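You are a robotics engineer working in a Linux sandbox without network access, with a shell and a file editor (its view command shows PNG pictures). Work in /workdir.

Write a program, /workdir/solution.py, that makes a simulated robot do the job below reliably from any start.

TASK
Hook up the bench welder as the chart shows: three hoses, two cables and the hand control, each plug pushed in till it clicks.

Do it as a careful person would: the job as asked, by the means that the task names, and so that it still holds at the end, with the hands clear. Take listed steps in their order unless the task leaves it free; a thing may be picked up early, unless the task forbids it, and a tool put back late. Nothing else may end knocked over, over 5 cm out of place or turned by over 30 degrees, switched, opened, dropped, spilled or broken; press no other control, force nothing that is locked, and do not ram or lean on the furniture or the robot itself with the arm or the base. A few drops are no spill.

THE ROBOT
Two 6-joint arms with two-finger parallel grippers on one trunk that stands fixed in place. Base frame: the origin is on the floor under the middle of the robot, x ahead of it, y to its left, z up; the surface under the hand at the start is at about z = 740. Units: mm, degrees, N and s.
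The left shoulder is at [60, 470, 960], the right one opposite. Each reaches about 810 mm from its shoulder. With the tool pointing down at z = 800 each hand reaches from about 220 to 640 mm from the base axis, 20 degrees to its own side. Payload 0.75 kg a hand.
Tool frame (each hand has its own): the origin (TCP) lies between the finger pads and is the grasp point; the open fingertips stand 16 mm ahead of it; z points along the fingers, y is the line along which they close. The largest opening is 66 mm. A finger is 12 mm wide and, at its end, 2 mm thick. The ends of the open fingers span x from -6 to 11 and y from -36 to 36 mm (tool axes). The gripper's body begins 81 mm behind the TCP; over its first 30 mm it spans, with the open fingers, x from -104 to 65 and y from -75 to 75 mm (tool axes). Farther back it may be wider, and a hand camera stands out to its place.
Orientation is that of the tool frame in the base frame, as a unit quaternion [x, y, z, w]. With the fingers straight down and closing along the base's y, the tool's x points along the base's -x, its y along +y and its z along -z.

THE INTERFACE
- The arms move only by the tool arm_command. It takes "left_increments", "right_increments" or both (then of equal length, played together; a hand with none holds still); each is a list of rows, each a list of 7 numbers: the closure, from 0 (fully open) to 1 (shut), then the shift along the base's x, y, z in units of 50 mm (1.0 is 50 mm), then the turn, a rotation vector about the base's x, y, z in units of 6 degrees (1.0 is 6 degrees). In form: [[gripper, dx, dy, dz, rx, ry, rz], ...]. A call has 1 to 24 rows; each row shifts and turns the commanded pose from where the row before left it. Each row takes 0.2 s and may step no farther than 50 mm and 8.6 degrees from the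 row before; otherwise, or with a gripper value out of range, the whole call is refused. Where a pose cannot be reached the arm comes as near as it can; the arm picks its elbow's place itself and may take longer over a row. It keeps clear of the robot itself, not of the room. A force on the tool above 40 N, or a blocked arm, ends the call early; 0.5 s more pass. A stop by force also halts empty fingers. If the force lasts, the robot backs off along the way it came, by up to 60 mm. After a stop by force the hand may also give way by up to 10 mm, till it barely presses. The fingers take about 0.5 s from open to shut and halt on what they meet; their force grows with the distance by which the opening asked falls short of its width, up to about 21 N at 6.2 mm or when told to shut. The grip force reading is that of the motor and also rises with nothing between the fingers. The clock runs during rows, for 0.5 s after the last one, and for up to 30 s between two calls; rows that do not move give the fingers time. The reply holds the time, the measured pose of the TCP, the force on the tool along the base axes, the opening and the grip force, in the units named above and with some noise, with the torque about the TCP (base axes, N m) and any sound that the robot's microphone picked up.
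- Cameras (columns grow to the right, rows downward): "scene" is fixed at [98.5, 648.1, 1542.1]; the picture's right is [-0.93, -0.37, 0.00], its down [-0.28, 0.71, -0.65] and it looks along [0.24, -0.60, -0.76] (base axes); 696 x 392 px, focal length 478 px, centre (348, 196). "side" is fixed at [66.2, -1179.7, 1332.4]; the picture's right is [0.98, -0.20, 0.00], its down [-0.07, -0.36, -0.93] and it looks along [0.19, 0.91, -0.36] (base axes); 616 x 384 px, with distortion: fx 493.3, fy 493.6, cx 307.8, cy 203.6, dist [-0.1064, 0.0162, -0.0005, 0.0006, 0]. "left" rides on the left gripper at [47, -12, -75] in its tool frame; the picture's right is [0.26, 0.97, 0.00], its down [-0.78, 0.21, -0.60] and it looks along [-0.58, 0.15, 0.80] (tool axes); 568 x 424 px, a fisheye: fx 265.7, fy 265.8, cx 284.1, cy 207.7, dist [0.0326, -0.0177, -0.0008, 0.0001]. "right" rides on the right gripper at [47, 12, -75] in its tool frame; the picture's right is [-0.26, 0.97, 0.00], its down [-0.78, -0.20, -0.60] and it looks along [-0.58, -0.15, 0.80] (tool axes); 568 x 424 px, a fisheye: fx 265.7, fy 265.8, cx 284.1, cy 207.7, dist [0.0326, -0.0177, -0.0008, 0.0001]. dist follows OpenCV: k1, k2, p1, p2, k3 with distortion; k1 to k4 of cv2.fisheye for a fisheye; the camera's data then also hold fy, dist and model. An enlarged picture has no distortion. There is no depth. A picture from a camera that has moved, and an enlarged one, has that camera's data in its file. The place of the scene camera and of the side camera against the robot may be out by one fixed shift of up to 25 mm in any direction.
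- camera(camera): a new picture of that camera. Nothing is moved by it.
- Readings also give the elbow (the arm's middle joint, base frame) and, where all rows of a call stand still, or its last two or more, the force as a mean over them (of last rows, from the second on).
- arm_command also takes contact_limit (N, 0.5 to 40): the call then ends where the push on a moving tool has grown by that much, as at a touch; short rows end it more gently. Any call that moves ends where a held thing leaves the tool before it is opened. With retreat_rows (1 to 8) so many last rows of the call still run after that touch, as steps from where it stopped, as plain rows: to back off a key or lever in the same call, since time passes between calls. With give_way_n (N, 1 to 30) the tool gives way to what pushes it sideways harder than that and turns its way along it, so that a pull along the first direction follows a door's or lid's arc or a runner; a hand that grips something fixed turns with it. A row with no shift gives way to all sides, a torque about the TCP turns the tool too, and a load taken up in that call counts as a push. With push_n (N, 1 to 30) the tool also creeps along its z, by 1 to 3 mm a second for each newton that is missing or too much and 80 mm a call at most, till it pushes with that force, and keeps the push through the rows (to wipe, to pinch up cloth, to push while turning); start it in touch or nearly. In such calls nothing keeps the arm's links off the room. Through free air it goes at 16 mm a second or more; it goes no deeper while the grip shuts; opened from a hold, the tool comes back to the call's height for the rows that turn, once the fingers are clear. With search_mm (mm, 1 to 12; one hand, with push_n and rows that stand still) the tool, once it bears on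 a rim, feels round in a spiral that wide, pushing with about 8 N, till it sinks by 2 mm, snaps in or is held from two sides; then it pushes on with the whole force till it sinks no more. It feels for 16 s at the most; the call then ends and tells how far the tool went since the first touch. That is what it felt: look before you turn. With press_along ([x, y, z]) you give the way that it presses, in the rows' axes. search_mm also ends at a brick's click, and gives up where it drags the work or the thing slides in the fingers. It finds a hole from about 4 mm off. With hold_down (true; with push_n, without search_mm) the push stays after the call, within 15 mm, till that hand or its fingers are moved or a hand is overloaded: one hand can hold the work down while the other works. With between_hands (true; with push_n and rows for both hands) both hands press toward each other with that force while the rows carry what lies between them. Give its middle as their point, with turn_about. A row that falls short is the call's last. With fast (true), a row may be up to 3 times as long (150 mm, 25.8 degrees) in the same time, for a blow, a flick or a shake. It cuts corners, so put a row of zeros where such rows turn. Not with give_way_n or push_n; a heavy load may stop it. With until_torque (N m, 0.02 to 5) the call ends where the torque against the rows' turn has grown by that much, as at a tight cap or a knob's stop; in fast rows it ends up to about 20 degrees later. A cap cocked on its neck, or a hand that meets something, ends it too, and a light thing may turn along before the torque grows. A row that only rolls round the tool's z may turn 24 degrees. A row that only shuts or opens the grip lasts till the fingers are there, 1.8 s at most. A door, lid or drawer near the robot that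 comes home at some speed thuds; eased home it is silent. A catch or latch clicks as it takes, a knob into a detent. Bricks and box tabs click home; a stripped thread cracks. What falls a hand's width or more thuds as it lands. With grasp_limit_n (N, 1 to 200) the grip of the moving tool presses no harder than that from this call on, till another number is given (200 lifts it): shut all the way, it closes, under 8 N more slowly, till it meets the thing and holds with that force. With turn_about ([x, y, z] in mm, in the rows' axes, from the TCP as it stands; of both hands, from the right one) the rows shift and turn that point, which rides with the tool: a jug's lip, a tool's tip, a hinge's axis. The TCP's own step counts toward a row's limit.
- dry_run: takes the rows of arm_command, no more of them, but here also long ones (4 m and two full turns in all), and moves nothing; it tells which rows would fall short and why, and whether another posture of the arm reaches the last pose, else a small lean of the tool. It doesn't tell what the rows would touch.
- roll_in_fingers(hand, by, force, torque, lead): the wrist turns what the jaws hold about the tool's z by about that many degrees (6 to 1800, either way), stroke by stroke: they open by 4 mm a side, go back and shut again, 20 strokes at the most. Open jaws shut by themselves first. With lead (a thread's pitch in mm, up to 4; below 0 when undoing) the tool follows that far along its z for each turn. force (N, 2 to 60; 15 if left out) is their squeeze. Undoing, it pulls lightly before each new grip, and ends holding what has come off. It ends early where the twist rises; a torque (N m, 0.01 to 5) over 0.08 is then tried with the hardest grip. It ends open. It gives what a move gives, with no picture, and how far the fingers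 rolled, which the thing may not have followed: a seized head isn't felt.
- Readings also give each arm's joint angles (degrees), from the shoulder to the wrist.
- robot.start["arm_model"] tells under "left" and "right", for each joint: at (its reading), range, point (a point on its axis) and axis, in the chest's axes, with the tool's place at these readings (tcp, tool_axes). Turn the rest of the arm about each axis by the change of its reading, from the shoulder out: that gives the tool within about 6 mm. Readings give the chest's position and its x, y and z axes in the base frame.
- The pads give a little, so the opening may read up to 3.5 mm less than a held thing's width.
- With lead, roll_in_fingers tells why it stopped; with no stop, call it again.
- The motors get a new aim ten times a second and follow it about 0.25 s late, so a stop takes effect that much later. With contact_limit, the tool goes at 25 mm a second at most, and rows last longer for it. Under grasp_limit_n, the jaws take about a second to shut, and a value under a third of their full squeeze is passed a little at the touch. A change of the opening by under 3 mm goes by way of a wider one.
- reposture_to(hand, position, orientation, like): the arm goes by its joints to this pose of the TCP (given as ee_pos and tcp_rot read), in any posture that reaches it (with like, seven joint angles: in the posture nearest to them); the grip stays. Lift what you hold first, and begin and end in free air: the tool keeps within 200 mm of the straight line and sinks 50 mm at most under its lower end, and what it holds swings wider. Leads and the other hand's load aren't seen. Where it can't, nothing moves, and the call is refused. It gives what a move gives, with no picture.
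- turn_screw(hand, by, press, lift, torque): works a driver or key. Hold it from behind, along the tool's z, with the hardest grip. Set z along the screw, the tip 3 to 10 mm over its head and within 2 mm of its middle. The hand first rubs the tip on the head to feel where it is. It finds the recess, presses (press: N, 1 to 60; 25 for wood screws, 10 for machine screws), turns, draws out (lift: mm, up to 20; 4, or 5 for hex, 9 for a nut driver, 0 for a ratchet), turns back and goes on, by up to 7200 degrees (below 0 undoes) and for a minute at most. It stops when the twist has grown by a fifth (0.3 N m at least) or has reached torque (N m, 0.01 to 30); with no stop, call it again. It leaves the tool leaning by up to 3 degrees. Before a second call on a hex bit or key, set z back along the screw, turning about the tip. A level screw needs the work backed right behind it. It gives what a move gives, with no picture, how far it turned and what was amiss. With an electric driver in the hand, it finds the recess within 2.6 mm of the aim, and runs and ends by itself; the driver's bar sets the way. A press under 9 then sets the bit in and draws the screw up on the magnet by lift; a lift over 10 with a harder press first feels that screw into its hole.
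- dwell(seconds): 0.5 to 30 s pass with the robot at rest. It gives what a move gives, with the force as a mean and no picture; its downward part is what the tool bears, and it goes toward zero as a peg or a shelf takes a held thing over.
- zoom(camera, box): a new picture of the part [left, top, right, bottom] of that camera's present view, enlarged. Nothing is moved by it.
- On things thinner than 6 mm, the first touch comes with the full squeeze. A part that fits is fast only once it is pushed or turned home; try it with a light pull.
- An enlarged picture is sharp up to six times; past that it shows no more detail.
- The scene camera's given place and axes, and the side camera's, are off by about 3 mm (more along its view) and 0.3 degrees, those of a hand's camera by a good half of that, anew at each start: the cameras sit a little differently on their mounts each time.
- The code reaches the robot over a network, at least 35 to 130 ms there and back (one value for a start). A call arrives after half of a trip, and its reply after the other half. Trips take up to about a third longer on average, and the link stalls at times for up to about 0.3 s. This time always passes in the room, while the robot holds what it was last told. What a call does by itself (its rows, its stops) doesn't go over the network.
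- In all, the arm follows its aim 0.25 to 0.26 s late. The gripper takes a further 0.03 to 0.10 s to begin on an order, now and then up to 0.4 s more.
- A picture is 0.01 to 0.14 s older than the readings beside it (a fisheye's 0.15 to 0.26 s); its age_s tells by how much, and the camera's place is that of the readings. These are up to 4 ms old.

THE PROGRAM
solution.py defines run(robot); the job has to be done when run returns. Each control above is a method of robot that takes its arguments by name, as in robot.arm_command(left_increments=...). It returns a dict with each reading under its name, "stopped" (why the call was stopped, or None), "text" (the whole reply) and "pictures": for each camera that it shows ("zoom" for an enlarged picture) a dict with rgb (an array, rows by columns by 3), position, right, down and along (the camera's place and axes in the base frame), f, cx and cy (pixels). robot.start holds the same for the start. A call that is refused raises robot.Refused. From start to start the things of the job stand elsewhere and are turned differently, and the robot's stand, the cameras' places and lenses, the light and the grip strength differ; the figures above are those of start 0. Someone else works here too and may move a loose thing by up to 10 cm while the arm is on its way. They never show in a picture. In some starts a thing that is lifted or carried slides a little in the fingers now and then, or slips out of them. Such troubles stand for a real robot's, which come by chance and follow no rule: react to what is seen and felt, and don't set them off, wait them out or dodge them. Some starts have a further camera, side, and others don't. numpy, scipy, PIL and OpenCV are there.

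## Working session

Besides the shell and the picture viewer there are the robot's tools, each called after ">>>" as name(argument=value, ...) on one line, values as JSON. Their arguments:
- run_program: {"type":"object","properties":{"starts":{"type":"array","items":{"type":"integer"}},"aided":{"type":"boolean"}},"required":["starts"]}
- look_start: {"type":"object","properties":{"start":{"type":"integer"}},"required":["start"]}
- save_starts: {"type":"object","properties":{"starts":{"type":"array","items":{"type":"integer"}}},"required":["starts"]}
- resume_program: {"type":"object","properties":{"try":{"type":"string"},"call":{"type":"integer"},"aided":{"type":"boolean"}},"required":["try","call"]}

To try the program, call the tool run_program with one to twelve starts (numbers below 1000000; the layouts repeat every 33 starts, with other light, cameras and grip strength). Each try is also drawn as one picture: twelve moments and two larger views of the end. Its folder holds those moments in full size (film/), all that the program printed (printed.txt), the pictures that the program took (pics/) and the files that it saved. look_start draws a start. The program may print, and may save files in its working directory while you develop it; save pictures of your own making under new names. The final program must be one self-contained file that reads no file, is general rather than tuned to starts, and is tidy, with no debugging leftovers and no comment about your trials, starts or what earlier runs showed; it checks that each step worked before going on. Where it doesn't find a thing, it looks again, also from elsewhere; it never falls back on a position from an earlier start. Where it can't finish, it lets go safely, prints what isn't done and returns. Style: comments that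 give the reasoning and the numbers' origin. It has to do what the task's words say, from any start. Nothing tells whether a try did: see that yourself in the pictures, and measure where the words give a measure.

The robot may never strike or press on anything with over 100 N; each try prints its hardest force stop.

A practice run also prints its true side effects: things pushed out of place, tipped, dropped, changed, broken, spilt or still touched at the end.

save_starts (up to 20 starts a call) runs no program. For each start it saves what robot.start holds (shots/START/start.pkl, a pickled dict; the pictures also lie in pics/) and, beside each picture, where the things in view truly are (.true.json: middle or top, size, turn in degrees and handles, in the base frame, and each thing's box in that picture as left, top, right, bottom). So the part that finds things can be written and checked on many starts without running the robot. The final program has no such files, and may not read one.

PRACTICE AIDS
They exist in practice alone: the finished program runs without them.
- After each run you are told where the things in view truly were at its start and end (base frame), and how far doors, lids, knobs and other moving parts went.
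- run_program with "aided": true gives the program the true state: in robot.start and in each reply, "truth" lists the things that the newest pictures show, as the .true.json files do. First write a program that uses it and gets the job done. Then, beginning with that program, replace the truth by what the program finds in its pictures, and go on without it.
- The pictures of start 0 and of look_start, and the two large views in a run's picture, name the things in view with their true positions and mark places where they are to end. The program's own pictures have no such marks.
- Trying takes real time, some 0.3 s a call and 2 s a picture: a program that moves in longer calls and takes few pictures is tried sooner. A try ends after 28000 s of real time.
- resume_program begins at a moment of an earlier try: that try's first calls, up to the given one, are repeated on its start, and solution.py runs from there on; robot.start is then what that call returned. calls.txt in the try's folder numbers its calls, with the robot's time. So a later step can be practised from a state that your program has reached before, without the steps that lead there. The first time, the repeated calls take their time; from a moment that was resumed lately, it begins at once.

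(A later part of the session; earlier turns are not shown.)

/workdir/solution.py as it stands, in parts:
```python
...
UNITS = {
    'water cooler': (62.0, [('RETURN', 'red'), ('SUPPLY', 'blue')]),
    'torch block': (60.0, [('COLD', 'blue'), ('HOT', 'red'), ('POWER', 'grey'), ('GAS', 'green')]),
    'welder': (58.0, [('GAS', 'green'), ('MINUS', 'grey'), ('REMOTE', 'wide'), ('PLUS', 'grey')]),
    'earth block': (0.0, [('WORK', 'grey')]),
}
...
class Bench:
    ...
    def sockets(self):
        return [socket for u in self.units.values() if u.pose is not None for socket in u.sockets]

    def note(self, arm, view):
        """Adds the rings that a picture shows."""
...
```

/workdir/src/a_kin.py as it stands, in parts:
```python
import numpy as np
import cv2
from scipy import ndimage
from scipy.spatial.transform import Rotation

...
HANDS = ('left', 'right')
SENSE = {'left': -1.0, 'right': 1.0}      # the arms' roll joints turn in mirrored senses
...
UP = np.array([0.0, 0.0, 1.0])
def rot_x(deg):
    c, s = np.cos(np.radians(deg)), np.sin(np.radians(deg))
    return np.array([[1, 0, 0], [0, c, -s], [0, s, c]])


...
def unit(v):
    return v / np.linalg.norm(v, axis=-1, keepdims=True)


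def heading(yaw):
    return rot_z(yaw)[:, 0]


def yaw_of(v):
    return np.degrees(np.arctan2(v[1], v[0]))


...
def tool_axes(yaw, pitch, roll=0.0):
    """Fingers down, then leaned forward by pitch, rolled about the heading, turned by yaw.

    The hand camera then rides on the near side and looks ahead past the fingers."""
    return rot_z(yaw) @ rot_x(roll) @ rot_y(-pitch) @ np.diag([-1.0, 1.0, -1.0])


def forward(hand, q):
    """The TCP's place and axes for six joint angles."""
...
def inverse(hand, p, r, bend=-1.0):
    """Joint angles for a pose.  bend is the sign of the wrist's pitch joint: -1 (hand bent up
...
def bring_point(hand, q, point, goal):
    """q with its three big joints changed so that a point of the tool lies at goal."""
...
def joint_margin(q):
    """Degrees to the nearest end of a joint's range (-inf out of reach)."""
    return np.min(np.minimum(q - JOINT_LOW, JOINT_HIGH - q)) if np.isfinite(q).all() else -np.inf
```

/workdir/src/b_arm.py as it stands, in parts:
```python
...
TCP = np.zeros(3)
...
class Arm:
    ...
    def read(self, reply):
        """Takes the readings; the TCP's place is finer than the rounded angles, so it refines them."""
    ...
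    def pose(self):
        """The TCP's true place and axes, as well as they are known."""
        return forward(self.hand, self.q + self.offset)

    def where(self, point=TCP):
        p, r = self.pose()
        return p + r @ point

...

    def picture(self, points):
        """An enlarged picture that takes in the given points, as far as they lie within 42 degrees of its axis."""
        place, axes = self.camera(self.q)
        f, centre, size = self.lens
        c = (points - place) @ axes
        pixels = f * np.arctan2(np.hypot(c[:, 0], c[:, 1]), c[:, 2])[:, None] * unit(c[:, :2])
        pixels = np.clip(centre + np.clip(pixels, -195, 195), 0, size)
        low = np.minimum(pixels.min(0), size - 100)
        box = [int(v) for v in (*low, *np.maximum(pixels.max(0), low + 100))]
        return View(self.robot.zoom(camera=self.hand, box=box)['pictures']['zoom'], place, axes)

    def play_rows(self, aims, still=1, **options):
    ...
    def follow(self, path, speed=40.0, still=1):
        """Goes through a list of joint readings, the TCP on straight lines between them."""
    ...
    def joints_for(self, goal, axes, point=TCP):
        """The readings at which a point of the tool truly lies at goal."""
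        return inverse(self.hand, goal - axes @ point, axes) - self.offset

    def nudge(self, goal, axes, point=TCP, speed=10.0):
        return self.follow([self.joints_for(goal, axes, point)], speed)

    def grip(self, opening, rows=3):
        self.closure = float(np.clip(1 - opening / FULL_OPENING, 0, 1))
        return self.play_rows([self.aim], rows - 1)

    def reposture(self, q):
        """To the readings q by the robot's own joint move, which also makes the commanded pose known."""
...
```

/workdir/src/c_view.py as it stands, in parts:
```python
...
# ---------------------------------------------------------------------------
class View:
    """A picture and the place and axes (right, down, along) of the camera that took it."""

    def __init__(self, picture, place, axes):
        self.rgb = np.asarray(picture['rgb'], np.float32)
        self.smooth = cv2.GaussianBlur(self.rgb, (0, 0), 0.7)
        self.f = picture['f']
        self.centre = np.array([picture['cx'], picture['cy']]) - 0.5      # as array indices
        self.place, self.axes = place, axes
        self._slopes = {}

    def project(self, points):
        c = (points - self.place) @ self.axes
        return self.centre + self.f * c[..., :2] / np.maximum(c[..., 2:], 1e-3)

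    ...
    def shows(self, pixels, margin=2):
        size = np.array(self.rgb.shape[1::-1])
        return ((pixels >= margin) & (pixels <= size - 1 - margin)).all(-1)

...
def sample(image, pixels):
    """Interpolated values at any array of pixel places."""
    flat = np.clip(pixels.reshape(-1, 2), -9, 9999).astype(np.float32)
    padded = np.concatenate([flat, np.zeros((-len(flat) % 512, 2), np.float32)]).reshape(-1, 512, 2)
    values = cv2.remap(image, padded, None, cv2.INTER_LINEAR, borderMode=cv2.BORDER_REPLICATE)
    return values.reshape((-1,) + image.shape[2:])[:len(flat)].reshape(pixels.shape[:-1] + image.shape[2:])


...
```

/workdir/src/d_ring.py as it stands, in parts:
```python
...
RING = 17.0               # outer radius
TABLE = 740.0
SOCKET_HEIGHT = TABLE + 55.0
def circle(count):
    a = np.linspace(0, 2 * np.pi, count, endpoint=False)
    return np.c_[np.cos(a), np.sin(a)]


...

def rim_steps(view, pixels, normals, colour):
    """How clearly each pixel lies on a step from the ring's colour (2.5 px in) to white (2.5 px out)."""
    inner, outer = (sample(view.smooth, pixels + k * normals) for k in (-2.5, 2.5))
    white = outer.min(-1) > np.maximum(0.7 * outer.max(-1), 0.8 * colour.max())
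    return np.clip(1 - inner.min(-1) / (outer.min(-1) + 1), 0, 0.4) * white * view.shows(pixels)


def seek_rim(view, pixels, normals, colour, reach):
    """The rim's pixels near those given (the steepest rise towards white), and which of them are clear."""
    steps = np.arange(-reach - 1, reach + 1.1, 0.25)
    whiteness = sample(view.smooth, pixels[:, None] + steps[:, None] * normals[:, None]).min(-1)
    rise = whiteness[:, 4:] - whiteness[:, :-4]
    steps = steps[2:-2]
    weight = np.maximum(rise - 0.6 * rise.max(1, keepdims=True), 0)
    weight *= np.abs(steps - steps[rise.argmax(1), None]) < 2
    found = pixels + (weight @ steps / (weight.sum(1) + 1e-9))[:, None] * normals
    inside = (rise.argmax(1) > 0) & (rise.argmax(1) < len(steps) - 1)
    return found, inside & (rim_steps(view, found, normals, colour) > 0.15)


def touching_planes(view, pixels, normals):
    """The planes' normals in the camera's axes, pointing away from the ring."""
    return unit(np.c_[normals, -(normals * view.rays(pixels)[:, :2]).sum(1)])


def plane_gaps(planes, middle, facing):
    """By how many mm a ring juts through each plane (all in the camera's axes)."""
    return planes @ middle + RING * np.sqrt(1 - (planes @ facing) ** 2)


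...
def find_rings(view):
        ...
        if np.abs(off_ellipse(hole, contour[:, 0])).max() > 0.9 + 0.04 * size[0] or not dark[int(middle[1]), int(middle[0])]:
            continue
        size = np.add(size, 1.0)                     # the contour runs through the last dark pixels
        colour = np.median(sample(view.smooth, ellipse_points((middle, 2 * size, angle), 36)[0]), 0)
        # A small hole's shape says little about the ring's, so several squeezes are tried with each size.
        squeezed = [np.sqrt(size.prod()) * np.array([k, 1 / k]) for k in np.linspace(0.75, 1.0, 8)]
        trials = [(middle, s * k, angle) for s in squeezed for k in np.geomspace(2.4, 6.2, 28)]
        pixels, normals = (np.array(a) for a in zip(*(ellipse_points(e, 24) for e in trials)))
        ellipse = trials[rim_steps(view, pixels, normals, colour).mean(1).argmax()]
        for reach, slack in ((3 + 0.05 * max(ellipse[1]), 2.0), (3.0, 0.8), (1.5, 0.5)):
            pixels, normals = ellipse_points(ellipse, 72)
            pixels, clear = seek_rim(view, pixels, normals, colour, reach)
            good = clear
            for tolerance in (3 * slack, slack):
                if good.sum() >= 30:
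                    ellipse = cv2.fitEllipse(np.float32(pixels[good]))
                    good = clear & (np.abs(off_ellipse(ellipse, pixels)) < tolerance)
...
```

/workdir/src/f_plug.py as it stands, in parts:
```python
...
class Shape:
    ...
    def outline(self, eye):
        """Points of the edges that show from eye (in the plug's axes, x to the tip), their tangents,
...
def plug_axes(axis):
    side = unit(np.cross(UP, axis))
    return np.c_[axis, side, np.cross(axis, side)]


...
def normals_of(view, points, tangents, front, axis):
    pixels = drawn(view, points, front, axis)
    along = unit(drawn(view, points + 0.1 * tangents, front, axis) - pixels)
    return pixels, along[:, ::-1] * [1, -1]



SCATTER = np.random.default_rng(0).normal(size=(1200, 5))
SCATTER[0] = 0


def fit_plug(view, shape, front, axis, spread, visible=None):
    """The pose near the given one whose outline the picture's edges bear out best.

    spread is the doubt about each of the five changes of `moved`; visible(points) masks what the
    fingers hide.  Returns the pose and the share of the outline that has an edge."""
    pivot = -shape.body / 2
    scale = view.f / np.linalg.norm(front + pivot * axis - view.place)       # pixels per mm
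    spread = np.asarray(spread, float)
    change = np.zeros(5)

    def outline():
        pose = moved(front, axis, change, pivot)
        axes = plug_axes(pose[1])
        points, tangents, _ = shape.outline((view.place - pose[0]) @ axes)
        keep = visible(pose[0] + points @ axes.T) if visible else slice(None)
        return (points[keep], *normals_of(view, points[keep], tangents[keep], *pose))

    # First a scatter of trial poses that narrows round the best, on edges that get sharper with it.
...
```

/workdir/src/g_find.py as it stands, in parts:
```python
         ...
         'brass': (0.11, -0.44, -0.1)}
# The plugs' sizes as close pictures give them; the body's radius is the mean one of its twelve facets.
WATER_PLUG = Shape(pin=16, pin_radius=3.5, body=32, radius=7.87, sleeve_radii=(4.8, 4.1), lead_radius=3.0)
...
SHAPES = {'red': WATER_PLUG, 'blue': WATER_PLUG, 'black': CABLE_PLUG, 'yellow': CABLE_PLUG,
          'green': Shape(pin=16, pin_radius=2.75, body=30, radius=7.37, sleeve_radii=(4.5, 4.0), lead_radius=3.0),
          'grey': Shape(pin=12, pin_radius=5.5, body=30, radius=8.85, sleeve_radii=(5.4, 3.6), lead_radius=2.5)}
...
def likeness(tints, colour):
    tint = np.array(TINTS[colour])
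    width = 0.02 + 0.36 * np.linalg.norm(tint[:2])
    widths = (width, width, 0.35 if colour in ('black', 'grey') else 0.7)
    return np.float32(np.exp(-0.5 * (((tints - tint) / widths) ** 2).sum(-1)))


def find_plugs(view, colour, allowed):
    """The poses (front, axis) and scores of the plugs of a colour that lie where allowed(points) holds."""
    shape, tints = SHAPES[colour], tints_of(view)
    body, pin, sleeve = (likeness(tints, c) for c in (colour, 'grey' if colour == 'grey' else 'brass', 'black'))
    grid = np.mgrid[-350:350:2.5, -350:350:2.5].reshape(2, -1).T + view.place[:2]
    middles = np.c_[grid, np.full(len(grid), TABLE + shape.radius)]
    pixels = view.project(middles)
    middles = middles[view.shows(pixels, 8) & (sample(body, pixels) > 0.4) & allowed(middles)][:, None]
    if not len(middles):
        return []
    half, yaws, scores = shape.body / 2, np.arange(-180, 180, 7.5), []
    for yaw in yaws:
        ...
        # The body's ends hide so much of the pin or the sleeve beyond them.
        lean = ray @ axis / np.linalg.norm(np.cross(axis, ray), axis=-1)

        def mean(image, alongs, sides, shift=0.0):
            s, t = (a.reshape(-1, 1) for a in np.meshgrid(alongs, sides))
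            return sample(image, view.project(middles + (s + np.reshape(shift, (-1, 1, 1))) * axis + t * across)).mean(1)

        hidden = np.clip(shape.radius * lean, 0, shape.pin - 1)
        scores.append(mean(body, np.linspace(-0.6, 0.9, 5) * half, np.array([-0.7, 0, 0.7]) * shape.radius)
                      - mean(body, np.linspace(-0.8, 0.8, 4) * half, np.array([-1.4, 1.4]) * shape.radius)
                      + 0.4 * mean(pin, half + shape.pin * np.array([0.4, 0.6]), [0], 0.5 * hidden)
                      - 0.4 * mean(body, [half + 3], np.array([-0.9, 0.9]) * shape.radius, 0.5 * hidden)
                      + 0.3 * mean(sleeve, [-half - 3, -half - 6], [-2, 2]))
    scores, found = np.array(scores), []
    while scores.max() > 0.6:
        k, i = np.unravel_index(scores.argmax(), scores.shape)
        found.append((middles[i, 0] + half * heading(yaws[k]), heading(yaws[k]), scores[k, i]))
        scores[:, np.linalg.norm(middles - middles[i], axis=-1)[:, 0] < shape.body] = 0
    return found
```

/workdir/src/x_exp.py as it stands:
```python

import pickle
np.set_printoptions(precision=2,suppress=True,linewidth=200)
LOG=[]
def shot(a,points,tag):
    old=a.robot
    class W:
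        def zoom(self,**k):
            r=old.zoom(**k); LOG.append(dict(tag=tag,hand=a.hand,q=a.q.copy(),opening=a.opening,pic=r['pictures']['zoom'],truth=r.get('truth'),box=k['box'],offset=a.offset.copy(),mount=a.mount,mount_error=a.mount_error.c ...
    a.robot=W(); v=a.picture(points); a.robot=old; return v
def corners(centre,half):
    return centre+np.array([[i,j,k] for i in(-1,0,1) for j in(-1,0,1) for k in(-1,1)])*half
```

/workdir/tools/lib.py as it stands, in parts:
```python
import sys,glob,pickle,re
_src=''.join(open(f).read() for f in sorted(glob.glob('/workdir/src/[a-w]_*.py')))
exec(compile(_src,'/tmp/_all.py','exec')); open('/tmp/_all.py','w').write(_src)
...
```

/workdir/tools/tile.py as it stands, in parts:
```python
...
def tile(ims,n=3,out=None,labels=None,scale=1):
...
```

View /workdir/v/a.png

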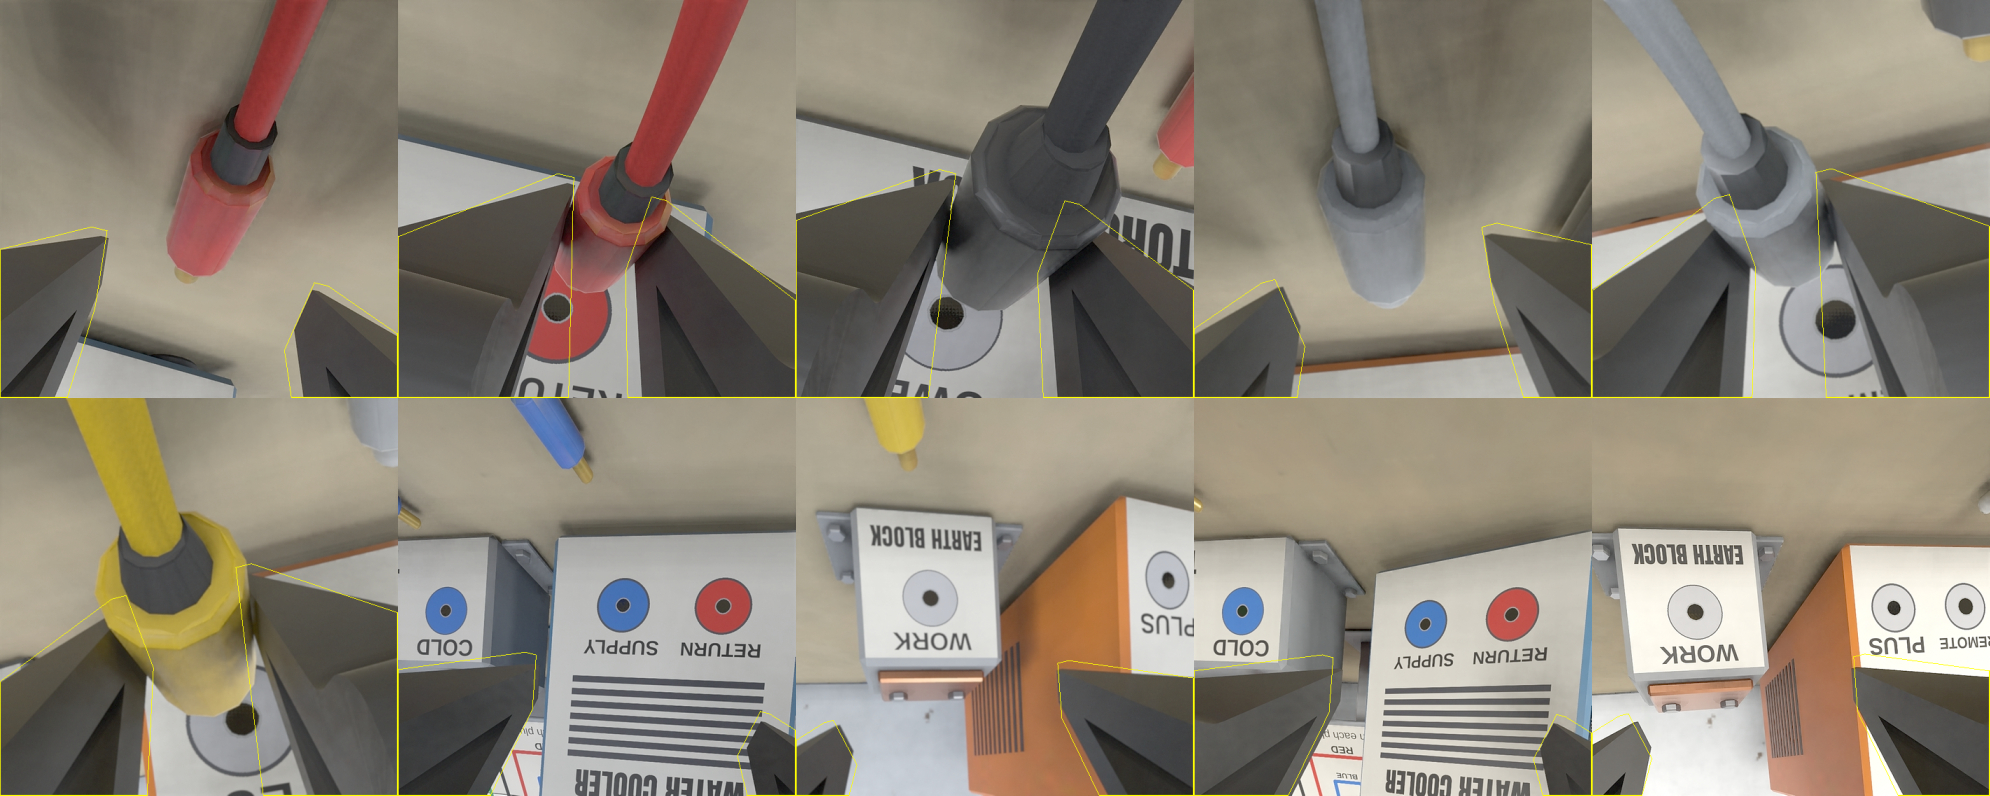

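```bash
cd /workdir; python3 - <<'E'
def sub(f,a,b,n=1):
    s=open('/workdir/src/'+f).read(); assert a in s,(f,a); open('/workdir/src/'+f,'w').write(s.replace(a,b) if n==0 else s.replace(a,b,n))
sub('a_kin.py',"import numpy as np\nimport cv2\nfrom scipy import ndimage\n","import copy\n\nimport cv2\nimport numpy as np\n")
sub('c_view.py',"""        self._slopes = {}

""","""        self.covered = np.zeros(self.rgb.shape[:2], np.uint8)
        self._slopes = {}

    def within(self, origin, axes):
        \"\"\"The same picture, with places counted in another frame.\"\"\"
        view = copy.copy(self)
        view.place, view.axes = (self.place - origin) @ axes, axes.T @ self.axes
        return view

    def cover(self, points):
        \"\"\"Masks what lies behind the convex body that has these corners.\"\"\"
        hull = cv2.convexHull(np.int32(self.project(points).clip(-9999, 9999)))
        cv2.fillConvexPoly(self.covered, hull, 1)
        cv2.polylines(self.covered, [hull], True, 1, 5)

""")
sub('c_view.py',"return ((pixels >= margin) & (pixels <= size - 1 - margin)).all(-1)","return ((pixels >= margin) & (pixels <= size - 1 - margin)).all(-1) & (sample(self.covered, pixels) == 0)")
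sub('b_arm.py',"""    def picture(self, points):""","""    def fingers(self):
        \"\"\"The corners of the two wedge-shaped fingers, first the one on the camera's side.\"\"\"
        p, r = self.pose()
        wedge = np.array([(x, y + self.opening / 2 + 0.5, z) for xs, ys, z in
                          (((-6, 10.5), (0, 3), 16), ((-12, 18), (2, 28), -45)) for x in xs for y in ys])
        return [p + wedge * [1, side * SENSE[self.hand], 1] @ r.T for side in (1, -1)]

    def picture(self, points, masked=2):""")
sub('b_arm.py',"""        return View(self.robot.zoom(camera=self.hand, box=box)['pictures']['zoom'], place, axes)
""","""        view = View(self.robot.zoom(camera=self.hand, box=box)['pictures']['zoom'], place, axes)
        for finger in self.fingers()[:masked]:
            view.cover(finger)
        dev_picture(self, view)  #DEV
        return view
""")
sub('d_ring.py',"def rim_steps(view, pixels, normals, colour):","def rim_steps(view, pixels, normals, level):")
sub('d_ring.py',"to white (2.5 px out).","to a white above level (2.5 px out).")
sub('d_ring.py',"np.maximum(0.7 * outer.max(-1), 0.8 * colour.max())","np.maximum(0.7 * outer.max(-1), level)")
sub('d_ring.py',"def seek_rim(view, pixels, normals, colour, reach):","def seek_rim(view, pixels, normals, level, reach):")
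sub('d_ring.py',"rim_steps(view, found, normals, colour)","rim_steps(view, found, normals, level)")
sub('d_ring.py',"rim_steps(view, pixels, normals, colour).mean","rim_steps(view, pixels, normals, 0.8 * colour.max()).mean")
sub('d_ring.py',"seek_rim(view, pixels, normals, colour, reach)","seek_rim(view, pixels, normals, 0.8 * colour.max(), reach)")
sub('f_plug.py',"spread, visible=None):","spread):")
sub('f_plug.py',"""`moved`; visible(points) masks what the
    fingers hide.  Returns the pose and the share of the outline that has an edge.""","""`moved`.
    Returns the pose and the share of the outline that has an edge.""")
sub('f_plug.py',"""        axes = plug_axes(pose[1])
        points, tangents, _ = shape.outline((view.place - pose[0]) @ axes)
        keep = visible(pose[0] + points @ axes.T) if visible else slice(None)
        return (points[keep], *normals_of(view, points[keep], tangents[keep], *pose))
""","""        points, tangents, _ = shape.outline((view.place - pose[0]) @ plug_axes(pose[1]))
        pixels, normals = normals_of(view, points, tangents, *pose)
        keep = view.shows(pixels)
        keep |= keep.sum() < 10
        return points[keep], pixels[keep], normals[keep]
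""")
sub('f_plug.py',"""

SCATTER = np.random.default_rng(0).normal(size=(1200, 5))
SCATTER[0] = 0
""","")
sub('c_view.py',"class View:","SCATTER = np.vstack([np.zeros(5), np.random.default_rng(0).normal(size=(1200, 5))])     # trial changes of a pose\n\n\nclass View:")
sub('g_find.py',"np.array([-0.7, 0, 0.7]) * shape.radius)","np.array([-0.65, 0.65]) * shape.radius)")
sub('g_find.py',"body, pin, sleeve = (likeness(tints, c) for c in (colour, 'grey' if colour == 'grey' else 'brass', 'black'))","body, pin, sleeve = (likeness(tints, c) * (view.covered == 0)\n                         for c in (colour, 'grey' if colour == 'grey' else 'brass', 'black'))")
sub('g_find.py',"while scores.max() > 0.6:","while scores.max() > 0.75:")
E
cat >> src/d_ring.py <<'E'


def fit_ring(view, middle, inward, spread):
    """The middle of a partly hidden ring near the given one, and the share of its rim that was found.

    spread is the doubt about its place: inward, sideways and up."""
    axes = np.array([inward, np.cross(UP, inward), UP])
    spread, spokes = np.asarray(spread, float), circle(120) @ axes[1:]
    pixels = view.project(middle + RING * spokes)
    normals = unit(np.roll(pixels, 1, 0) - np.roll(pixels, -1, 0))[:, ::-1] * [1, -1]
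    normals *= np.sign(normals[0] @ (pixels[0] - view.project(middle)))
    level = 0.55 * np.percentile(sample(view.smooth, view.project(middle + 1.3 * RING * spokes)).min(-1), 92)
    change = np.zeros(3)
    for share in (1.0, 0.4, 0.15):
        trials = change + share * spread * SCATTER[:, :3]
        steps = rim_steps(view, view.project((middle + trials @ axes)[:, None] + RING * spokes), normals, level)
        change = trials[np.argmax(steps.mean(1) - 0.001 * ((trials / spread) ** 2).sum(1))]
    for reach in (4.0, 2.5, 2.0):
        pixels, clear = seek_rim(view, view.project(middle + change @ axes + RING * spokes), normals, level, reach)
        planes = touching_planes(view, pixels[clear], normals[clear])
        slopes = planes @ view.axes.T @ axes.T
        gaps = plane_gaps(planes, (middle - view.place) @ view.axes, inward @ view.axes)
        for _ in range(4):
            weight = 0.5 / (0.08 ** 2 + (gaps + slopes @ change) ** 2)       # a rim is found within 0.08 mm
            change = -np.linalg.solve(slopes.T * weight @ slopes + np.diag(spread ** -2.0), slopes.T * weight @ gaps)
    return middle + change @ axes, np.sum(np.abs(gaps + slopes @ change) < 0.15) / len(spokes)
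E
cat > src/h_job.py <<'E'


# ---------------------------------------------------------------------------
# The job.
# ---------------------------------------------------------------------------
# The chart: each lead's colour and its sockets, the left one first.  Blue lies inside red's loop and
# green inside black's, so they go first and the outer ones then pass round them.
CHART = [
    ('blue', [('water cooler', 'SUPPLY'), ('torch block', 'COLD')]),
    ('red', [('water cooler', 'RETURN'), ('torch block', 'HOT')]),
    ('green', [('torch block', 'GAS'), ('welder', 'GAS')]),
    ('black', [('torch block', 'POWER'), ('welder', 'MINUS')]),
    ('grey', [('welder', 'REMOTE')]),
    ('yellow', [('welder', 'PLUS'), ('earth block', 'WORK')]),
]
# The fingers lean 42 degrees: with less the gripper's body meets a tall panel, with more the camera meets the table.
PITCH = 42.0
LEVEL = tool_axes(0, PITCH)
FINGER_DROP = 20.0        # the fingertips' lowest corner under the TCP at that lean
CRUISE = 850.0            # at this height of the TCP the fingers pass over plugs that are in
MIRROR = {hand: np.array([1.0, -SENSE[hand], 1.0]) for hand in HANDS}


def strain(q):
    """0 for an easy posture, growing towards a joint's end, a straight wrist or a straight elbow."""
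    if joint_margin(q) < 4 or q[2] < 27:
        return np.inf
    return (max(0, 15 - joint_margin(q)) + 3 * max(0, 16 + q[4]) + max(0, abs(q[3]) - 135)
            + 2 * max(0, 50 - q[2]))


def box_round(middle, half):
    return middle + np.array([(i, j, k) for i in (-1, 0, 1) for j in (-1, 0, 1) for k in (-1, 1)]) * half


class Hold:
    """A plug in the fingers.  Its pose is counted in the hand's level frame: the TCP, with the axes
    that are the base's when the tool has the axes LEVEL."""

    def __init__(self, arm, shape, front, axis):
        self.arm, self.shape = arm, shape
        origin, axes = self.frame()
        # Shutting the fingers centres the plug between them and lines it up with them.
        self.front, self.axis = (front - origin) @ axes * [1, 0, 1], unit(axis @ axes * [1, 0, 1])

    def frame(self):
        p, r = self.arm.pose()
        return p, r @ LEVEL.T

    @property
    def tip(self):
        """The pin's tip in the tool's axes."""
        return (self.front + self.shape.pin * self.axis) @ LEVEL

    def firm(self):
        return abs(self.arm.opening - 2 * self.shape.radius + 1.0) < 2.0       # the pads give by about 1 mm

    def axes_for(self, socket, roll):
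        """The tool's axes that point the plug into a socket."""
        return plug_axes(socket.inward) @ rot_x(roll) @ plug_axes(self.axis).T @ LEVEL

    def measure(self, ring, spread):
        """Fits the plug's pose to a new picture, which is returned with the plug and the fingers masked."""
        origin, axes = self.frame()
        body = origin + axes @ (self.front - 0.7 * self.shape.body * self.axis)
        view = self.arm.picture(np.vstack([box_round(body, [4, 19, 19]), box_round(ring, [1, 20, 22])]), masked=1)
        self.front, self.axis, self.support = fit_plug(view.within(origin, axes), self.shape, self.front, self.axis, spread)
        dev_plug(view.within(origin, axes), self.shape, self.front, self.axis, self.support)  #DEV
        rims = [(s, *(r * c)) for s, r in self.shape.profile[:6] for c in circle(16)]
        view.cover(origin + (self.front + rims @ plug_axes(self.axis).T) @ axes.T)
        view.cover(self.arm.fingers()[1])
        return view


class Job:
    def __init__(self, robot):
        self.arms = {hand: Arm(robot, hand) for hand in HANDS}
        self.bench = Bench(list(self.arms.values()))
        self.busy = None

    # -- getting about ------------------------------------------------------
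    def rest_joints(self, arm):
        return arm.joints_for(MIRROR[arm.hand] * [320, 400, 905], tool_axes(0, 56))

    def use(self, hand):
        """Sends the other arm to rest at its own side."""
        if self.busy and self.busy.hand != hand:
            self.travel(self.busy, self.rest_joints(self.busy))
        self.busy = self.arms.get(hand)
        return self.busy

    def travel(self, arm, q, speed=40.0):
        """To the readings q, over the plugs that are in and well short of the panels."""
        ends = [forward(arm.hand, joints)[0] for joints in (arm.q, q)]
        path = []
        if np.linalg.norm((ends[1] - ends[0])[:2]) > 40:
            low, high = sorted(end[1] for end in ends)
            near = [s.place[0] for s in self.bench.sockets() if low - 90 < s.place[1] < high + 90]
            limit = min(near, default=np.inf) - 55
            path = [bring_point(arm.hand, joints, TCP, np.array([min(x, limit), y, max(z, CRUISE)]))
                    for joints, (x, y, z) in zip((arm.q, q), ends)]
        return arm.follow(path + [q], speed, still=2)

    def survey(self):
        """Each hand looks along the panels from its own side to the middle.  The views lean and turn
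        by turns, which tells the joints' offsets apart."""
        for arm in reversed(self.arms.values()):
            arm.follow([inverse(arm.hand, MIRROR[arm.hand] * [300, 400, 1050], tool_axes(0, 0), 1)])
            arm.reposture(self.rest_joints(arm))
        for hand in HANDS:
            arm, side = self.use(hand), -SENSE[hand]
            for y, z, yaw, roll in ((470, 875, 0, 0), (400, 885, -18, 8), (270, 880, 12, -8),
                                    (170, 890, -15, 8), (70, 870, 8, 0), (30, 885, -22, -8)):
                self.travel(arm, arm.joints_for(MIRROR[hand] * [340, y, z], tool_axes(side * yaw, 54, side * roll)))
                ahead = (arm.where() + 170 * heading(side * yaw)) * [1, 1, 0] + SOCKET_HEIGHT * UP
                self.bench.note(arm, arm.picture(box_round(ahead, [65, 105, 35])))
        trace('bench', [(u.pose) for u in self.bench.units.values()], [(a.offset, a.mount_error) for a in self.arms.values()])  #DEV

    def on_table(self, points):
        """Which points lie on the open table: past the robot's stand and short of the units."""
        free = (points[:, 0] > 205) & (points[:, 0] < max(s.place[0] for s in self.bench.sockets()) + 20)
        for socket in self.bench.sockets():
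            c = (points - socket.place) @ plug_axes(socket.inward)
            free &= (c[:, 0] < -8) | (np.abs(c[:, 1]) > 36)
        return free

    def look(self, spot, yaw):
        """A picture of the table round a spot, from about 200 mm."""
        options = [(strain(q) + abs(swing) + pitch + 0.2 * SENSE[arm.hand] * spot[1], arm.hand, q)
                   for arm in self.arms.values() for swing in (0, -15, 15, -30, 30) for pitch in (36, 44, 52)
                   for q in [arm.joints_for((spot - 60 * heading(yaw + swing)) * [1, 1, 0] + 858 * UP,
                                            tool_axes(yaw + swing, pitch))]]
        _, hand, q = min(options, key=lambda option: option[0])
        arm = self.use(hand)
        self.travel(arm, q)
        return arm.picture(box_round(spot * [1, 1, 0] + TABLE * UP, [80, 100, 10]))

    # -- one plug -----------------------------------------------------------
    def seek(self, colour, socket, leftmost):
        for back, aside in ((100, 0), (100, 110), (100, -110), (180, 0)):
            spot = socket.place + plug_axes(socket.inward) @ [-back, aside, 0]
            view = self.look(spot, yaw_of(socket.inward))
            found = [f for f in find_plugs(view, colour, self.on_table) if f[2] > 0.9]
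            trace('seek', colour, [(f[0], yaw_of(f[1]), f[2]) for f in found])  #DEV
            if found:
                return max(found[:2], key=lambda f: f[0][1] * (1 if leftmost else -1))[:2]

    def grasp_place(self, shape, front, axis):
        """The TCP far enough back for the hand to clear the panel when the plug is home, the fingertips on the table."""
        return front - (13 + shape.body / 4) * axis + (FINGER_DROP - shape.radius) * UP

    def plan_grasp(self, shape, front, axis, socket):
        options = []
        for arm in self.arms.values():
            later = self.plan_entry(arm, socket, (front + shape.pin * axis - self.grasp_place(shape, front, axis))
                                    @ plug_axes(axis) @ LEVEL, lambda roll: plug_axes(socket.inward) @ rot_x(roll) @ LEVEL)[0]
            for swing in (0, -8, 8, -16, 16, -24, 24):
                axes = tool_axes(yaw_of(axis) + swing, PITCH)
                place = self.grasp_place(shape, front, axis)
                cost = max(strain(arm.joints_for(place + rise * UP, axes)) for rise in (0, 35))
                options.append((cost + later + 2 * abs(swing) + 5 * (arm is not self.busy), arm.hand, swing))
        return min(options)

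    def plan_entry(self, arm, socket, tip, axes_for):
        """The cost and the roll about the plug's axis that is easiest on the arm."""
        return min((max(strain(arm.joints_for(socket.place + depth * socket.inward, axes_for(roll), tip))
                        for depth in (-15, 20)) + 0.8 * abs(roll), roll) for roll in range(-30, 31, 6))

    def pick(self, colour, socket, front, axis):
        shape = SHAPES[colour]
        for _ in range(3):
            cost, hand, swing = self.plan_grasp(shape, front, axis, socket)
            trace('plan', cost, hand, swing)  #DEV
            arm = self.use(hand)
            if arm.opening < 50:
                arm.grip(56)
            above = self.grasp_place(shape, front, axis) + 35 * UP - 6 * axis
            self.travel(arm, arm.joints_for(above, tool_axes(yaw_of(axis) + swing, PITCH)))
            middle = front - shape.body / 2 * axis
            view = arm.picture(box_round(middle, [30, 34, 8]))
            found = find_plugs(view, colour, lambda points: np.linalg.norm(points - middle, axis=1) < 45)
            if not found:
                return None
            before = front, axis
            front, axis, support = fit_plug(view, shape, *found[0][:2], [3, 2, 3, 4, 2])
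            dev_plug(view, shape, front, axis, support)  #DEV
            trace('lying', found[0][2], front, yaw_of(axis), np.degrees(axis[2]), support, front - before[0])  #DEV
            if np.linalg.norm(front - before[0]) < 15 and axis @ before[1] > 0.97:
                break
        axes = tool_axes(yaw_of(axis) + swing, PITCH)
        place = self.grasp_place(shape, front, axis)
        arm.grip(2 * shape.radius + 14 + 0.5 * abs(swing))
        arm.nudge(place + 18 * UP, axes)
        arm.nudge(place + 6 * UP, axes)
        trace('above', arm.where() - place, arm.force)  #DEV
        arm.free = False
        arm.nudge(place - 2 * UP, axes, speed=4.0)
        trace('touch', arm.where() - place, arm.force)  #DEV
        arm.nudge(place * [1, 1, 0] + (arm.where()[2] + 0.7) * UP, axes)
        trace('eased', arm.where() - place, arm.force)  #DEV
        arm.grip(0, rows=4)
        hold = Hold(arm, shape, front, axis)
        trace('shut', arm.where() - place, arm.force, arm.opening, hold.front)  #DEV
        arm.nudge(place + 25 * UP - 12 * axis, axes)
        arm.free = True
        return hold

    def insert(self, hold, socket):
        arm, shape, inward = hold.arm, hold.shape, socket.inward
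        frame = plug_axes(inward)
        roll = self.plan_entry(arm, socket, hold.tip, lambda roll: hold.axes_for(socket, roll))[1]
        hole = socket.place

        def joints(depth, aside=0.0, up=0.0):
            return arm.joints_for(hole + frame @ rot_x(roll) @ [depth, aside, up], hold.axes_for(socket, roll), hold.tip)

        def tip():
            return (arm.where(hold.tip) - hole) @ frame

        # Held a little low and to the camera's side, the plug stands against the white panel and the ring shows whole.
        self.travel(arm, joints(-16, 9 * SENSE[arm.hand], -10), speed=25.0)
        view = hold.measure(hole, [2.5, 1.5, 2.5, 1.5, 4])
        hole, rim = fit_ring(view, hole, inward, [3, 4, 4])
        dev_ring(view, hole, inward, rim)  #DEV
        trace('low', roll, hold.front, hold.axis, hold.support, (hole - socket.place) @ frame, rim, arm.q)  #DEV
        for attempt in range(4):
            arm.follow([joints(-20)], 10.0)
            arm.follow([joints(-11)], 10.0, still=2)
            view = hold.measure(hole, [0.7, 0.4, 0.7, 0.7, 1.5])
            hole, rim = fit_ring(view, hole, inward, [0.5, 1, 1])
            dev_ring(view, hole, inward, rim)  #DEV
            trace('aligned', hold.front, hold.axis, hold.support, (hole - socket.place) @ frame, rim, tip())  #DEV
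            for depth in (-7, -3):
                arm.follow([joints(depth)], 10.0)
                trace('near', tip(), arm.force @ frame)  #DEV
            arm.free = False
            arm.follow([joints(4.5)], 3.0)
            trace('enter', tip(), arm.force @ frame)  #DEV
            entered = tip()[0] > 2.5
            arm.free = True
            if entered:
                break
            arm.free = False
            arm.follow([joints(-8)], 10.0)
            arm.free = True
        arm.free = False
        arm.sounds.clear()
        for depth in np.arange(-6, 14, 3) if entered else ():
            arm.follow([joints(shape.pin + depth)], 3.0)
            trace('push', depth, tip() - [shape.pin, 0, 0], arm.force @ frame, arm.sounds, arm.stopped)  #DEV
            if arm.sounds or arm.stopped:
                break
        done = any('snap' in sound for sound in arm.sounds)
        arm.follow([joints(*(tip() @ rot_x(roll) - [0.5, 0, 0]))])
        trace('relaxed', tip() - [shape.pin, 0, 0], arm.force @ frame, arm.sounds)  #DEV
        arm.grip(2 * shape.radius + 12)
        p, r = arm.pose()
        arm.nudge(p - 45 * r[:, 2], r, speed=15.0)
        arm.free = True
        view = arm.picture(box_round(hole - 15 * inward, [20, 30, 25]))
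        front, axis, support = fit_plug(view, shape, hole, inward, [3, 1, 1, 1, 1])
        dev_plug(view, shape, front, axis, support)  #DEV
        trace('seated', (front - hole) @ frame, support, arm.sounds)  #DEV
        return done

    def run(self):
        self.survey()
        for colour, ends in CHART:
            for k, (name, label) in enumerate(ends):
                socket = next(s for s in self.bench.units[name].sockets if s.label == label)
                trace('=====', colour, label, socket.place)  #DEV
                found = self.seek(colour, socket, k == 0)
                hold = found and self.pick(colour, socket, *found)
                done = hold and hold.firm() and self.insert(hold, socket)
                trace('RESULT', colour, label, done)  #DEV
                if not done:
                    print(colour, label, 'failed')
                    self.busy.grip(40)
        self.use(None)


def run(robot):
    Job(robot).run()
E
cat > src/x_dev.py <<'E'


import pickle, traceback, time
np.set_printoptions(precision=2, suppress=True, linewidth=250)
_D = dict(n=0, pics=[], im=None, calls=[], truth=None)


def _fmt(x):
    if isinstance(x, (float, np.floating)): return '%.2f' % x
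    if isinstance(x, (list, tuple)): return '(' + ' '.join(_fmt(v) for v in x) + ')'
    return str(x)


def trace(*a):
    with open('trace.txt', 'a') as f: f.write('c%d p%d ' % (_D['n'], len(_D['pics']) - 1) + ' '.join(_fmt(x) for x in a) + '\n')


def _dots(px, col):
    im = _D['im']
    for p in px.reshape(-1, 2):
        if np.abs(p).max() < 5000: cv2.circle(im, (int(p[0] * 8), int(p[1] * 8)), 7, col, -1, cv2.LINE_AA, 3)
    cv2.imwrite('d%03d.jpg' % (len(_D['pics']) - 1), im)


def dev_picture(arm, view):
    _D['pics'].append(dict(n=_D['n'], hand=arm.hand, q=arm.q.copy(), opening=arm.opening, offset=arm.offset.copy(), mount=arm.mount,
                           mount_error=arm.mount_error.copy(), truth=_D['truth'], fits=[], covered=cv2.imencode('.png', view.covered)[1],
                           pic=dict(png=cv2.imencode('.png', view.rgb.astype(np.uint8))[1], f=view.f, cx=view.centre[0] + .5, cy=view.centre[1] + .5)))
    _D['im'] = np.ascontiguousarray((255 * (view.rgb[..., ::-1] / 255) ** 0.75).astype(np.uint8))
    _dots(np.zeros((0, 2)), 0)


def dev_plug(view, shape, front, axis, support):
    A = plug_axes(axis); px = view.project(front + shape.outline((view.place - front) @ A)[0] @ A.T)
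    _D['pics'][-1]['fits'].append(('plug', [k for k, v in SHAPES.items() if v is shape][0], view.place, view.axes, front, axis, support))
    cv2.putText(_D['im'], 'plug %.2f' % support, (400, 25), 0, 0.8, (0, 255, 255), 2)
    _dots(px[view.shows(px)], (255, 255, 0))


def dev_ring(view, middle, inward, rim):
    px = view.project(middle + RING * circle(90) @ np.array([np.cross(UP, inward), UP]))
    _D['pics'][-1]['fits'].append(('ring', view.place, view.axes, middle, inward, rim))
    cv2.putText(_D['im'], 'ring %.2f' % rim, (400, 55), 0, 0.8, (0, 255, 255), 2)
    _dots(np.vstack([px[view.shows(px)], view.project(middle)]), (255, 0, 255))


class _Spy:
    def __init__(self, robot): self._r = robot; self.start = robot.start; self.Refused = robot.Refused

    def __getattr__(self, name):
        def call(**k):
            r = getattr(self._r, name)(**k); _D['n'] += 1
            if r.get('truth'): _D['truth'] = r['truth']
            _D['calls'].append((name, k, {a: b for a, b in r.items() if a not in ('pictures', 'text')}))
            if r.get('heard') or r.get('stopped'): trace('   EVENT', r.get('heard'), r.get('stopped'))
            return r
        return call


_run = run


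def run(robot):
    try:
        _run(_Spy(robot))
    except Exception:
        trace(traceback.format_exc()); print('CRASH', traceback.format_exc()[-300:])
    finally:
        pickle.dump((_D['pics'], _D['calls']), open('log.pkl', 'wb'))
E
mv src/x_exp.py tools/x_exp.py
cat > build.sh <<'E'
#!/bin/bash
cd /workdir
if [ "$1" = final ]; then cat src/[a-w]_*.py | grep -v '#DEV' > solution.py; else cat src/[a-x]_*.py > solution.py; fi
python3 -m py_compile solution.py && wc -l solution.py
E
chmod +x build.sh; ./build.sh
cat > tools/pics.py <<'E'
import sys,cv2
sys.path.insert(0,'/workdir/tools')
from tile import tile
import glob
d=glob.glob(f'/workdir/runs/*{sys.argv[1]}')[0]; ids=[]
for a in sys.argv[2].split(','):
    ids+=list(range(int(a.split('-')[0]),int(a.split('-')[-1])+1))
ims=[(i,cv2.imread(f'{d}/d{i:03d}.jpg')) for i in ids]; ims=[x for x in ims if x[1] is not None]
n=int(sys.argv[3]) if len(sys.argv)>3 else 5
tile([x[1] for x in ims],n,'/workdir/v/a.png',[x[0] for x in ims],min(1,1500/568/min(n,len(ims))))
E
```

```text
1163 solution.py
```

>>> run_program(starts=[0])

```text
start 0: the program ran to its end; ended at 556 s after 420 calls; force stops 0; side effects: none; picture: runs/020_start0/film.png
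truly, at the start (base frame, mm): blue hose middle [330.0, 251.0, 744.0]; blue plug middle [395.0, 331.0, 748.0], turned -78.0 degrees; blue plug middle [422.0, 204.0, 748.0], turned -78.0 degrees; red hose middle [271.0, 234.0, 744.0]; red plug middle [356.0, 385.0, 748.0], turned -76.0 degrees; red plug middle [416.0, 140.0, 748.0], turned -76.0 degrees; green hose middle [314.0, -14.0, 744.0]; green plug middle [392.0, 41.0, 747.0], turned -91.0 degrees; green plug middle [391.0, -72.0, 747.0], turned -91.0 degrees; black cable middle [239.0, -51.0, 744.0]; black plug middle [336.0, 83.0, 751.0], turned -80.0 degrees; black plug middle [374.0, -145.0, 751.0], turned -80.0 degrees; yellow cable middle [299.0, -366.0, 745.0]; yellow plug middle [360.0, -278.0, 751.0], turned -75.0 degrees; yellow plug middle [396.0, -411.0, 751.0], turned -75.0 degrees; grey lead middle [252.0, -236.0, 745.0]
truly, at the end (base frame, mm): blue hose middle [369.0, 281.0, 786.0]; blue plug middle [444.0, 349.0, 794.0], turned -91.0 degrees; blue plug middle [452.0, 215.0, 794.0], turned -90.0 degrees; red hose middle [336.0, 284.0, 768.0]; red plug middle [448.0, 411.0, 794.0], turned -92.0 degrees; red plug middle [451.0, 155.0, 794.0], turned -90.0 degrees; green hose middle [361.0, -16.0, 744.0]; green plug middle [440.0, 43.0, 748.0], turned -89.0 degrees; green plug middle [435.0, -79.0, 748.0], turned -94.0 degrees; black cable middle [323.0, -11.0, 774.0]; black plug middle [447.0, 95.0, 794.0], turned -90.0 degrees; black plug middle [433.0, -134.0, 794.0], turned -97.0 degrees; yellow cable middle [353.0, -318.0, 785.0]; yellow plug middle [419.0, -249.0, 794.0], turned -96.0 degrees; yellow plug middle [447.0, -389.0, 794.0], turned -91.0 degrees; grey lead middle [313.0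, -223.0, 764.0]
blue SUPPLY failed
blue COLD failed
red RETURN failed
red HOT failed
green GAS failed
green GAS failed
black POWER failed
black MINUS failed
grey REMOTE failed
yellow PLUS failed
yellow WORK failed
```

```bash
cd /workdir; head -75 runs/020_start0/trace.txt | cut -c1-190; python3 tools/pics.py 020_start0 12-23 4
```

```text
c29 p11 bench ([467.13 376.94  -2.22] [470.95 122.32  -0.54] [ 450.1  -167.42   -7.98] [ 466.82 -392.3    -0.45]) (([ 0.97 -0.05 -0.41 -1.29 -0.3   5.07] [ 0.76 -0.77  2.61 -0.02 -0.04 -0.01
c29 p11 ===== blue SUPPLY [465.93 345.97 795.  ]
c32 p12 seek blue (([414.14 330.49 747.87] 7.50 1.35) ([438.06 202.02 747.87] 22.50 1.14))
c32 p12 plan 0.00 left 0
c34 p13 lying 1.33 [410.7  331.58 747.79] 11.04 -0.14 0.80 [-3.44  1.09 -0.08]
c37 p13 above [ 1.03 -1.53  7.48] [-3.2  2.3  5.1]
c38 p13 touch [ 1.22 -1.49 -0.43] [-6.1  4.  10.3]
c39 p13 eased [ 0.24 -0.73 -0.33] [ 3.9 -3.6 -7.2]
c40 p13 shut [-1.06 -1.08 -0.44] [ 3.23 -3.3  -2.42] 14.90 [ 22.31   0.   -11.6 ]
c43 p14 low 0 [ 21.36   0.7  -11.11] [1.   0.01 0.  ] 0.78 [-0.76  0.01  0.23] 0.37 [ 28.54  17.91 142.83  46.8  -24.7  -26.8 ]
c46 p15 aligned [ 21.3    0.73 -11.03] [1.   0.01 0.01] 0.83 [-0.77 -0.07  0.4 ] 0.23 [-10.24  -1.01   2.09]
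c47 p15 near [-7.57 -0.17 -0.8 ] [-4.77  1.62  4.  ]
c48 p15 near [-2.34 -1.58 -0.76] [-7.26  1.52  2.4 ]
c49 p15 enter [ 2.58 -0.08 -1.08] [-13.05   3.6    6.2 ]
c50 p15 push -6 [-12.83  -0.1   -4.35] [-18.69   4.58   6.7 ] () None
c51 p15 push -3 [-9.1  -0.13 -3.73] [-13.73   3.07   4.3 ] () None
c52 p15 push 0 [-5.5 -0.  -3.7] [-13.85   3.57   4.6 ] () None
c53 p15 push 3 [-4.53 -0.17 -4.75] [-21.59   4.37  10.4 ] () None
c54 p15 push 6 [-3.78  0.08 -6.22] [-24.05   6.07  12.1 ] () None
c55 p15 push 9 [-2.64  0.19 -7.35] [-25.82   5.3   11.5 ] () None
c56 p15 push 12 [-0.26 -0.22 -8.04] [-26.74   5.67  11.8 ] () None
c57 p15 relaxed [ 0.4   0.44 -6.82] [-0.7  -0.13  9.4 ] ()
c60 p16 seated [-6.76  0.43 -0.37] 0.73 ()
c60 p16 RESULT blue SUPPLY False
c61 p16 ===== blue COLD [471.8  212.31 795.  ]
c63 p17 seek blue (([436.63 200.56 747.87] -15.00 1.46))
c63 p17 plan 0.00 left 0
c66 p18 lying 1.53 [431.34 201.68 748.28] -13.21 -0.43 0.81 [-5.29  1.12  0.41]
c69 p18 above [-0.28 -1.13  5.04] [-3.   4.7  6.4]
c70 p18 touch [-0.54 -1.85 -0.91] [-5.1  4.   8.6]
c71 p18 eased [-0.49 -0.82 -1.11] [ 0.2 -1.5 -5.8]
c72 p18 shut [ 0.44  0.19 -0.71] [ 0.73 -2.13 -0.93] 14.60 [ 20.62  -0.   -11.57]
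c75 p19 low 0 [ 20.99   0.74 -11.78] [ 1.    0.02 -0.  ] 0.76 [-1.43 -0.13  0.9 ] 0.38 [ 48.86  27.57 121.77  93.2  -30.6  -56.4 ]
c78 p20 aligned [ 21.1    0.8  -11.76] [1.   0.02 0.  ] 0.77 [-1.44 -0.31  1.01] 0.23 [-11.14   1.63   0.85]
c79 p20 near [-7.37  0.22  0.  ] [-4.33  3.66  3.2 ]
c80 p20 near [-2.36  0.12 -0.38] [-5.24  4.55  3.4 ]
c81 p20 enter [ 4.73 -0.1  -0.34] [-6.75  5.24  2.8 ]
c82 p20 push -6 [-5.95  0.04 -0.24] [-6.03  3.64  5.2 ] () None
c83 p20 push -3 [-4.64 -0.13 -0.4 ] [-9.67  7.01  5.6 ] () None
c84 p20 push 0 [-3.49 -0.18 -1.79] [-13.07   6.98   8.9 ] () None
c85 p20 push 3 [-3.21 -0.34 -3.09] [-19.71  11.12  11.3 ] () None
c86 p20 push 6 [-2.85 -0.52 -3.72] [-22.71  11.79  10.7 ] () None
c87 p20 push 9 [-1.8  -0.68 -4.51] [-27.74  15.04  14.2 ] () None
c88 p20 push 12 [-0.35 -0.65 -5.97] [-27.64  14.94  13.7 ] () None
c89 p20 relaxed [-0.34  0.26 -4.84] [-2.02  1.88  6.6 ] ()
c92 p21 seated [-4.12  0.35 -0.61] 0.72 ()
c92 p21 RESULT blue COLD False
c93 p21 ===== red RETURN [468.33 407.92 795.  ]
c95 p22 seek red (([373.88 388.24 747.87] 15.00 1.41))
c95 p22 plan 0.00 left 0
c98 p23 lying 1.49 [371.56 386.3  747.48] 13.36 -0.29 0.84 [-2.32 -1.93 -0.39]
c101 p23 above [-0.02 -0.64  4.78] [-2.2  1.1  5.9]
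c102 p23 touch [ 0.45 -0.21 -0.43] [-10.1   3.8  18.4]
c103 p23 eased [ 0.15 -0.19  0.38] [ 2.4 -3.2 -9.5]
c104 p23 shut [-0.04 -0.52  1.21] [ 2.   -2.44 -3.3 ] 14.60 [ 21.22   0.   -13.36]
c107 p24 low 0 [ 20.94   0.72 -12.01] [ 1.    0.01 -0.  ] 0.73 [-0.81  0.22  0.08] 0.32 [ 15.01  16.39 146.85  23.9  -24.9  -15.1 ]
c110 p25 aligned [ 20.96   0.73 -12.04] [ 1.    0.01 -0.  ] 0.76 [-0.84  0.3   0.26] 0.23 [-11.79  -1.09   0.98]
c111 p25 near [-6.4  -0.41  1.3 ] [-5.02  0.51  2.4 ]
c112 p25 near [-3.66  1.87  0.46] [-5.95  1.07  2.8 ]
c113 p25 enter [3.87 0.12 0.08] [-6.96  1.43  1.8 ]
c114 p25 push -6 [-8.05  0.14 -0.2 ] [-9.34  0.84  5.6 ] () None
c115 p25 push -3 [-5.27  0.09 -0.21] [-12.81  -0.1    4.6 ] () None
c116 p25 push 0 [-4.11  0.14 -0.96] [-16.59   1.96   8.1 ] () None
c117 p25 push 3 [-3.1   0.02 -2.18] [-19.39   1.85   8.1 ] () None
c118 p25 push 6 [-2.47 -0.14 -4.14] [-23.33   0.4   14.7 ] () None
c119 p25 push 9 [-2.17 -0.05 -4.46] [-28.18   1.61  13.4 ] () None
c120 p25 push 12 [ 0.12 -0.03 -5.98] [-28.1    2.01  13.2 ] () None
c121 p25 relaxed [ 0.06  0.18 -4.56] [ 2.31 -0.11  5.8 ] ()
c124 p26 seated [-4.29 -0.55 -0.49] 0.77 ()
c124 p26 RESULT red RETURN False
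c125 p26 ===== red HOT [471.23 152.32 795.  ]
c127 p27 seek red (([435.65 133.45 747.87] -7.50 1.48))
c127 p27 plan 0.00 left 0
c130 p28 lying 1.58 [430.89 133.83 747.87] -5.85 -0.26 0.70 [-4.76  0.38  0.  ]
c133 p28 above [-0.9  -0.5   6.65] [-4.6  4.   5.5]
```

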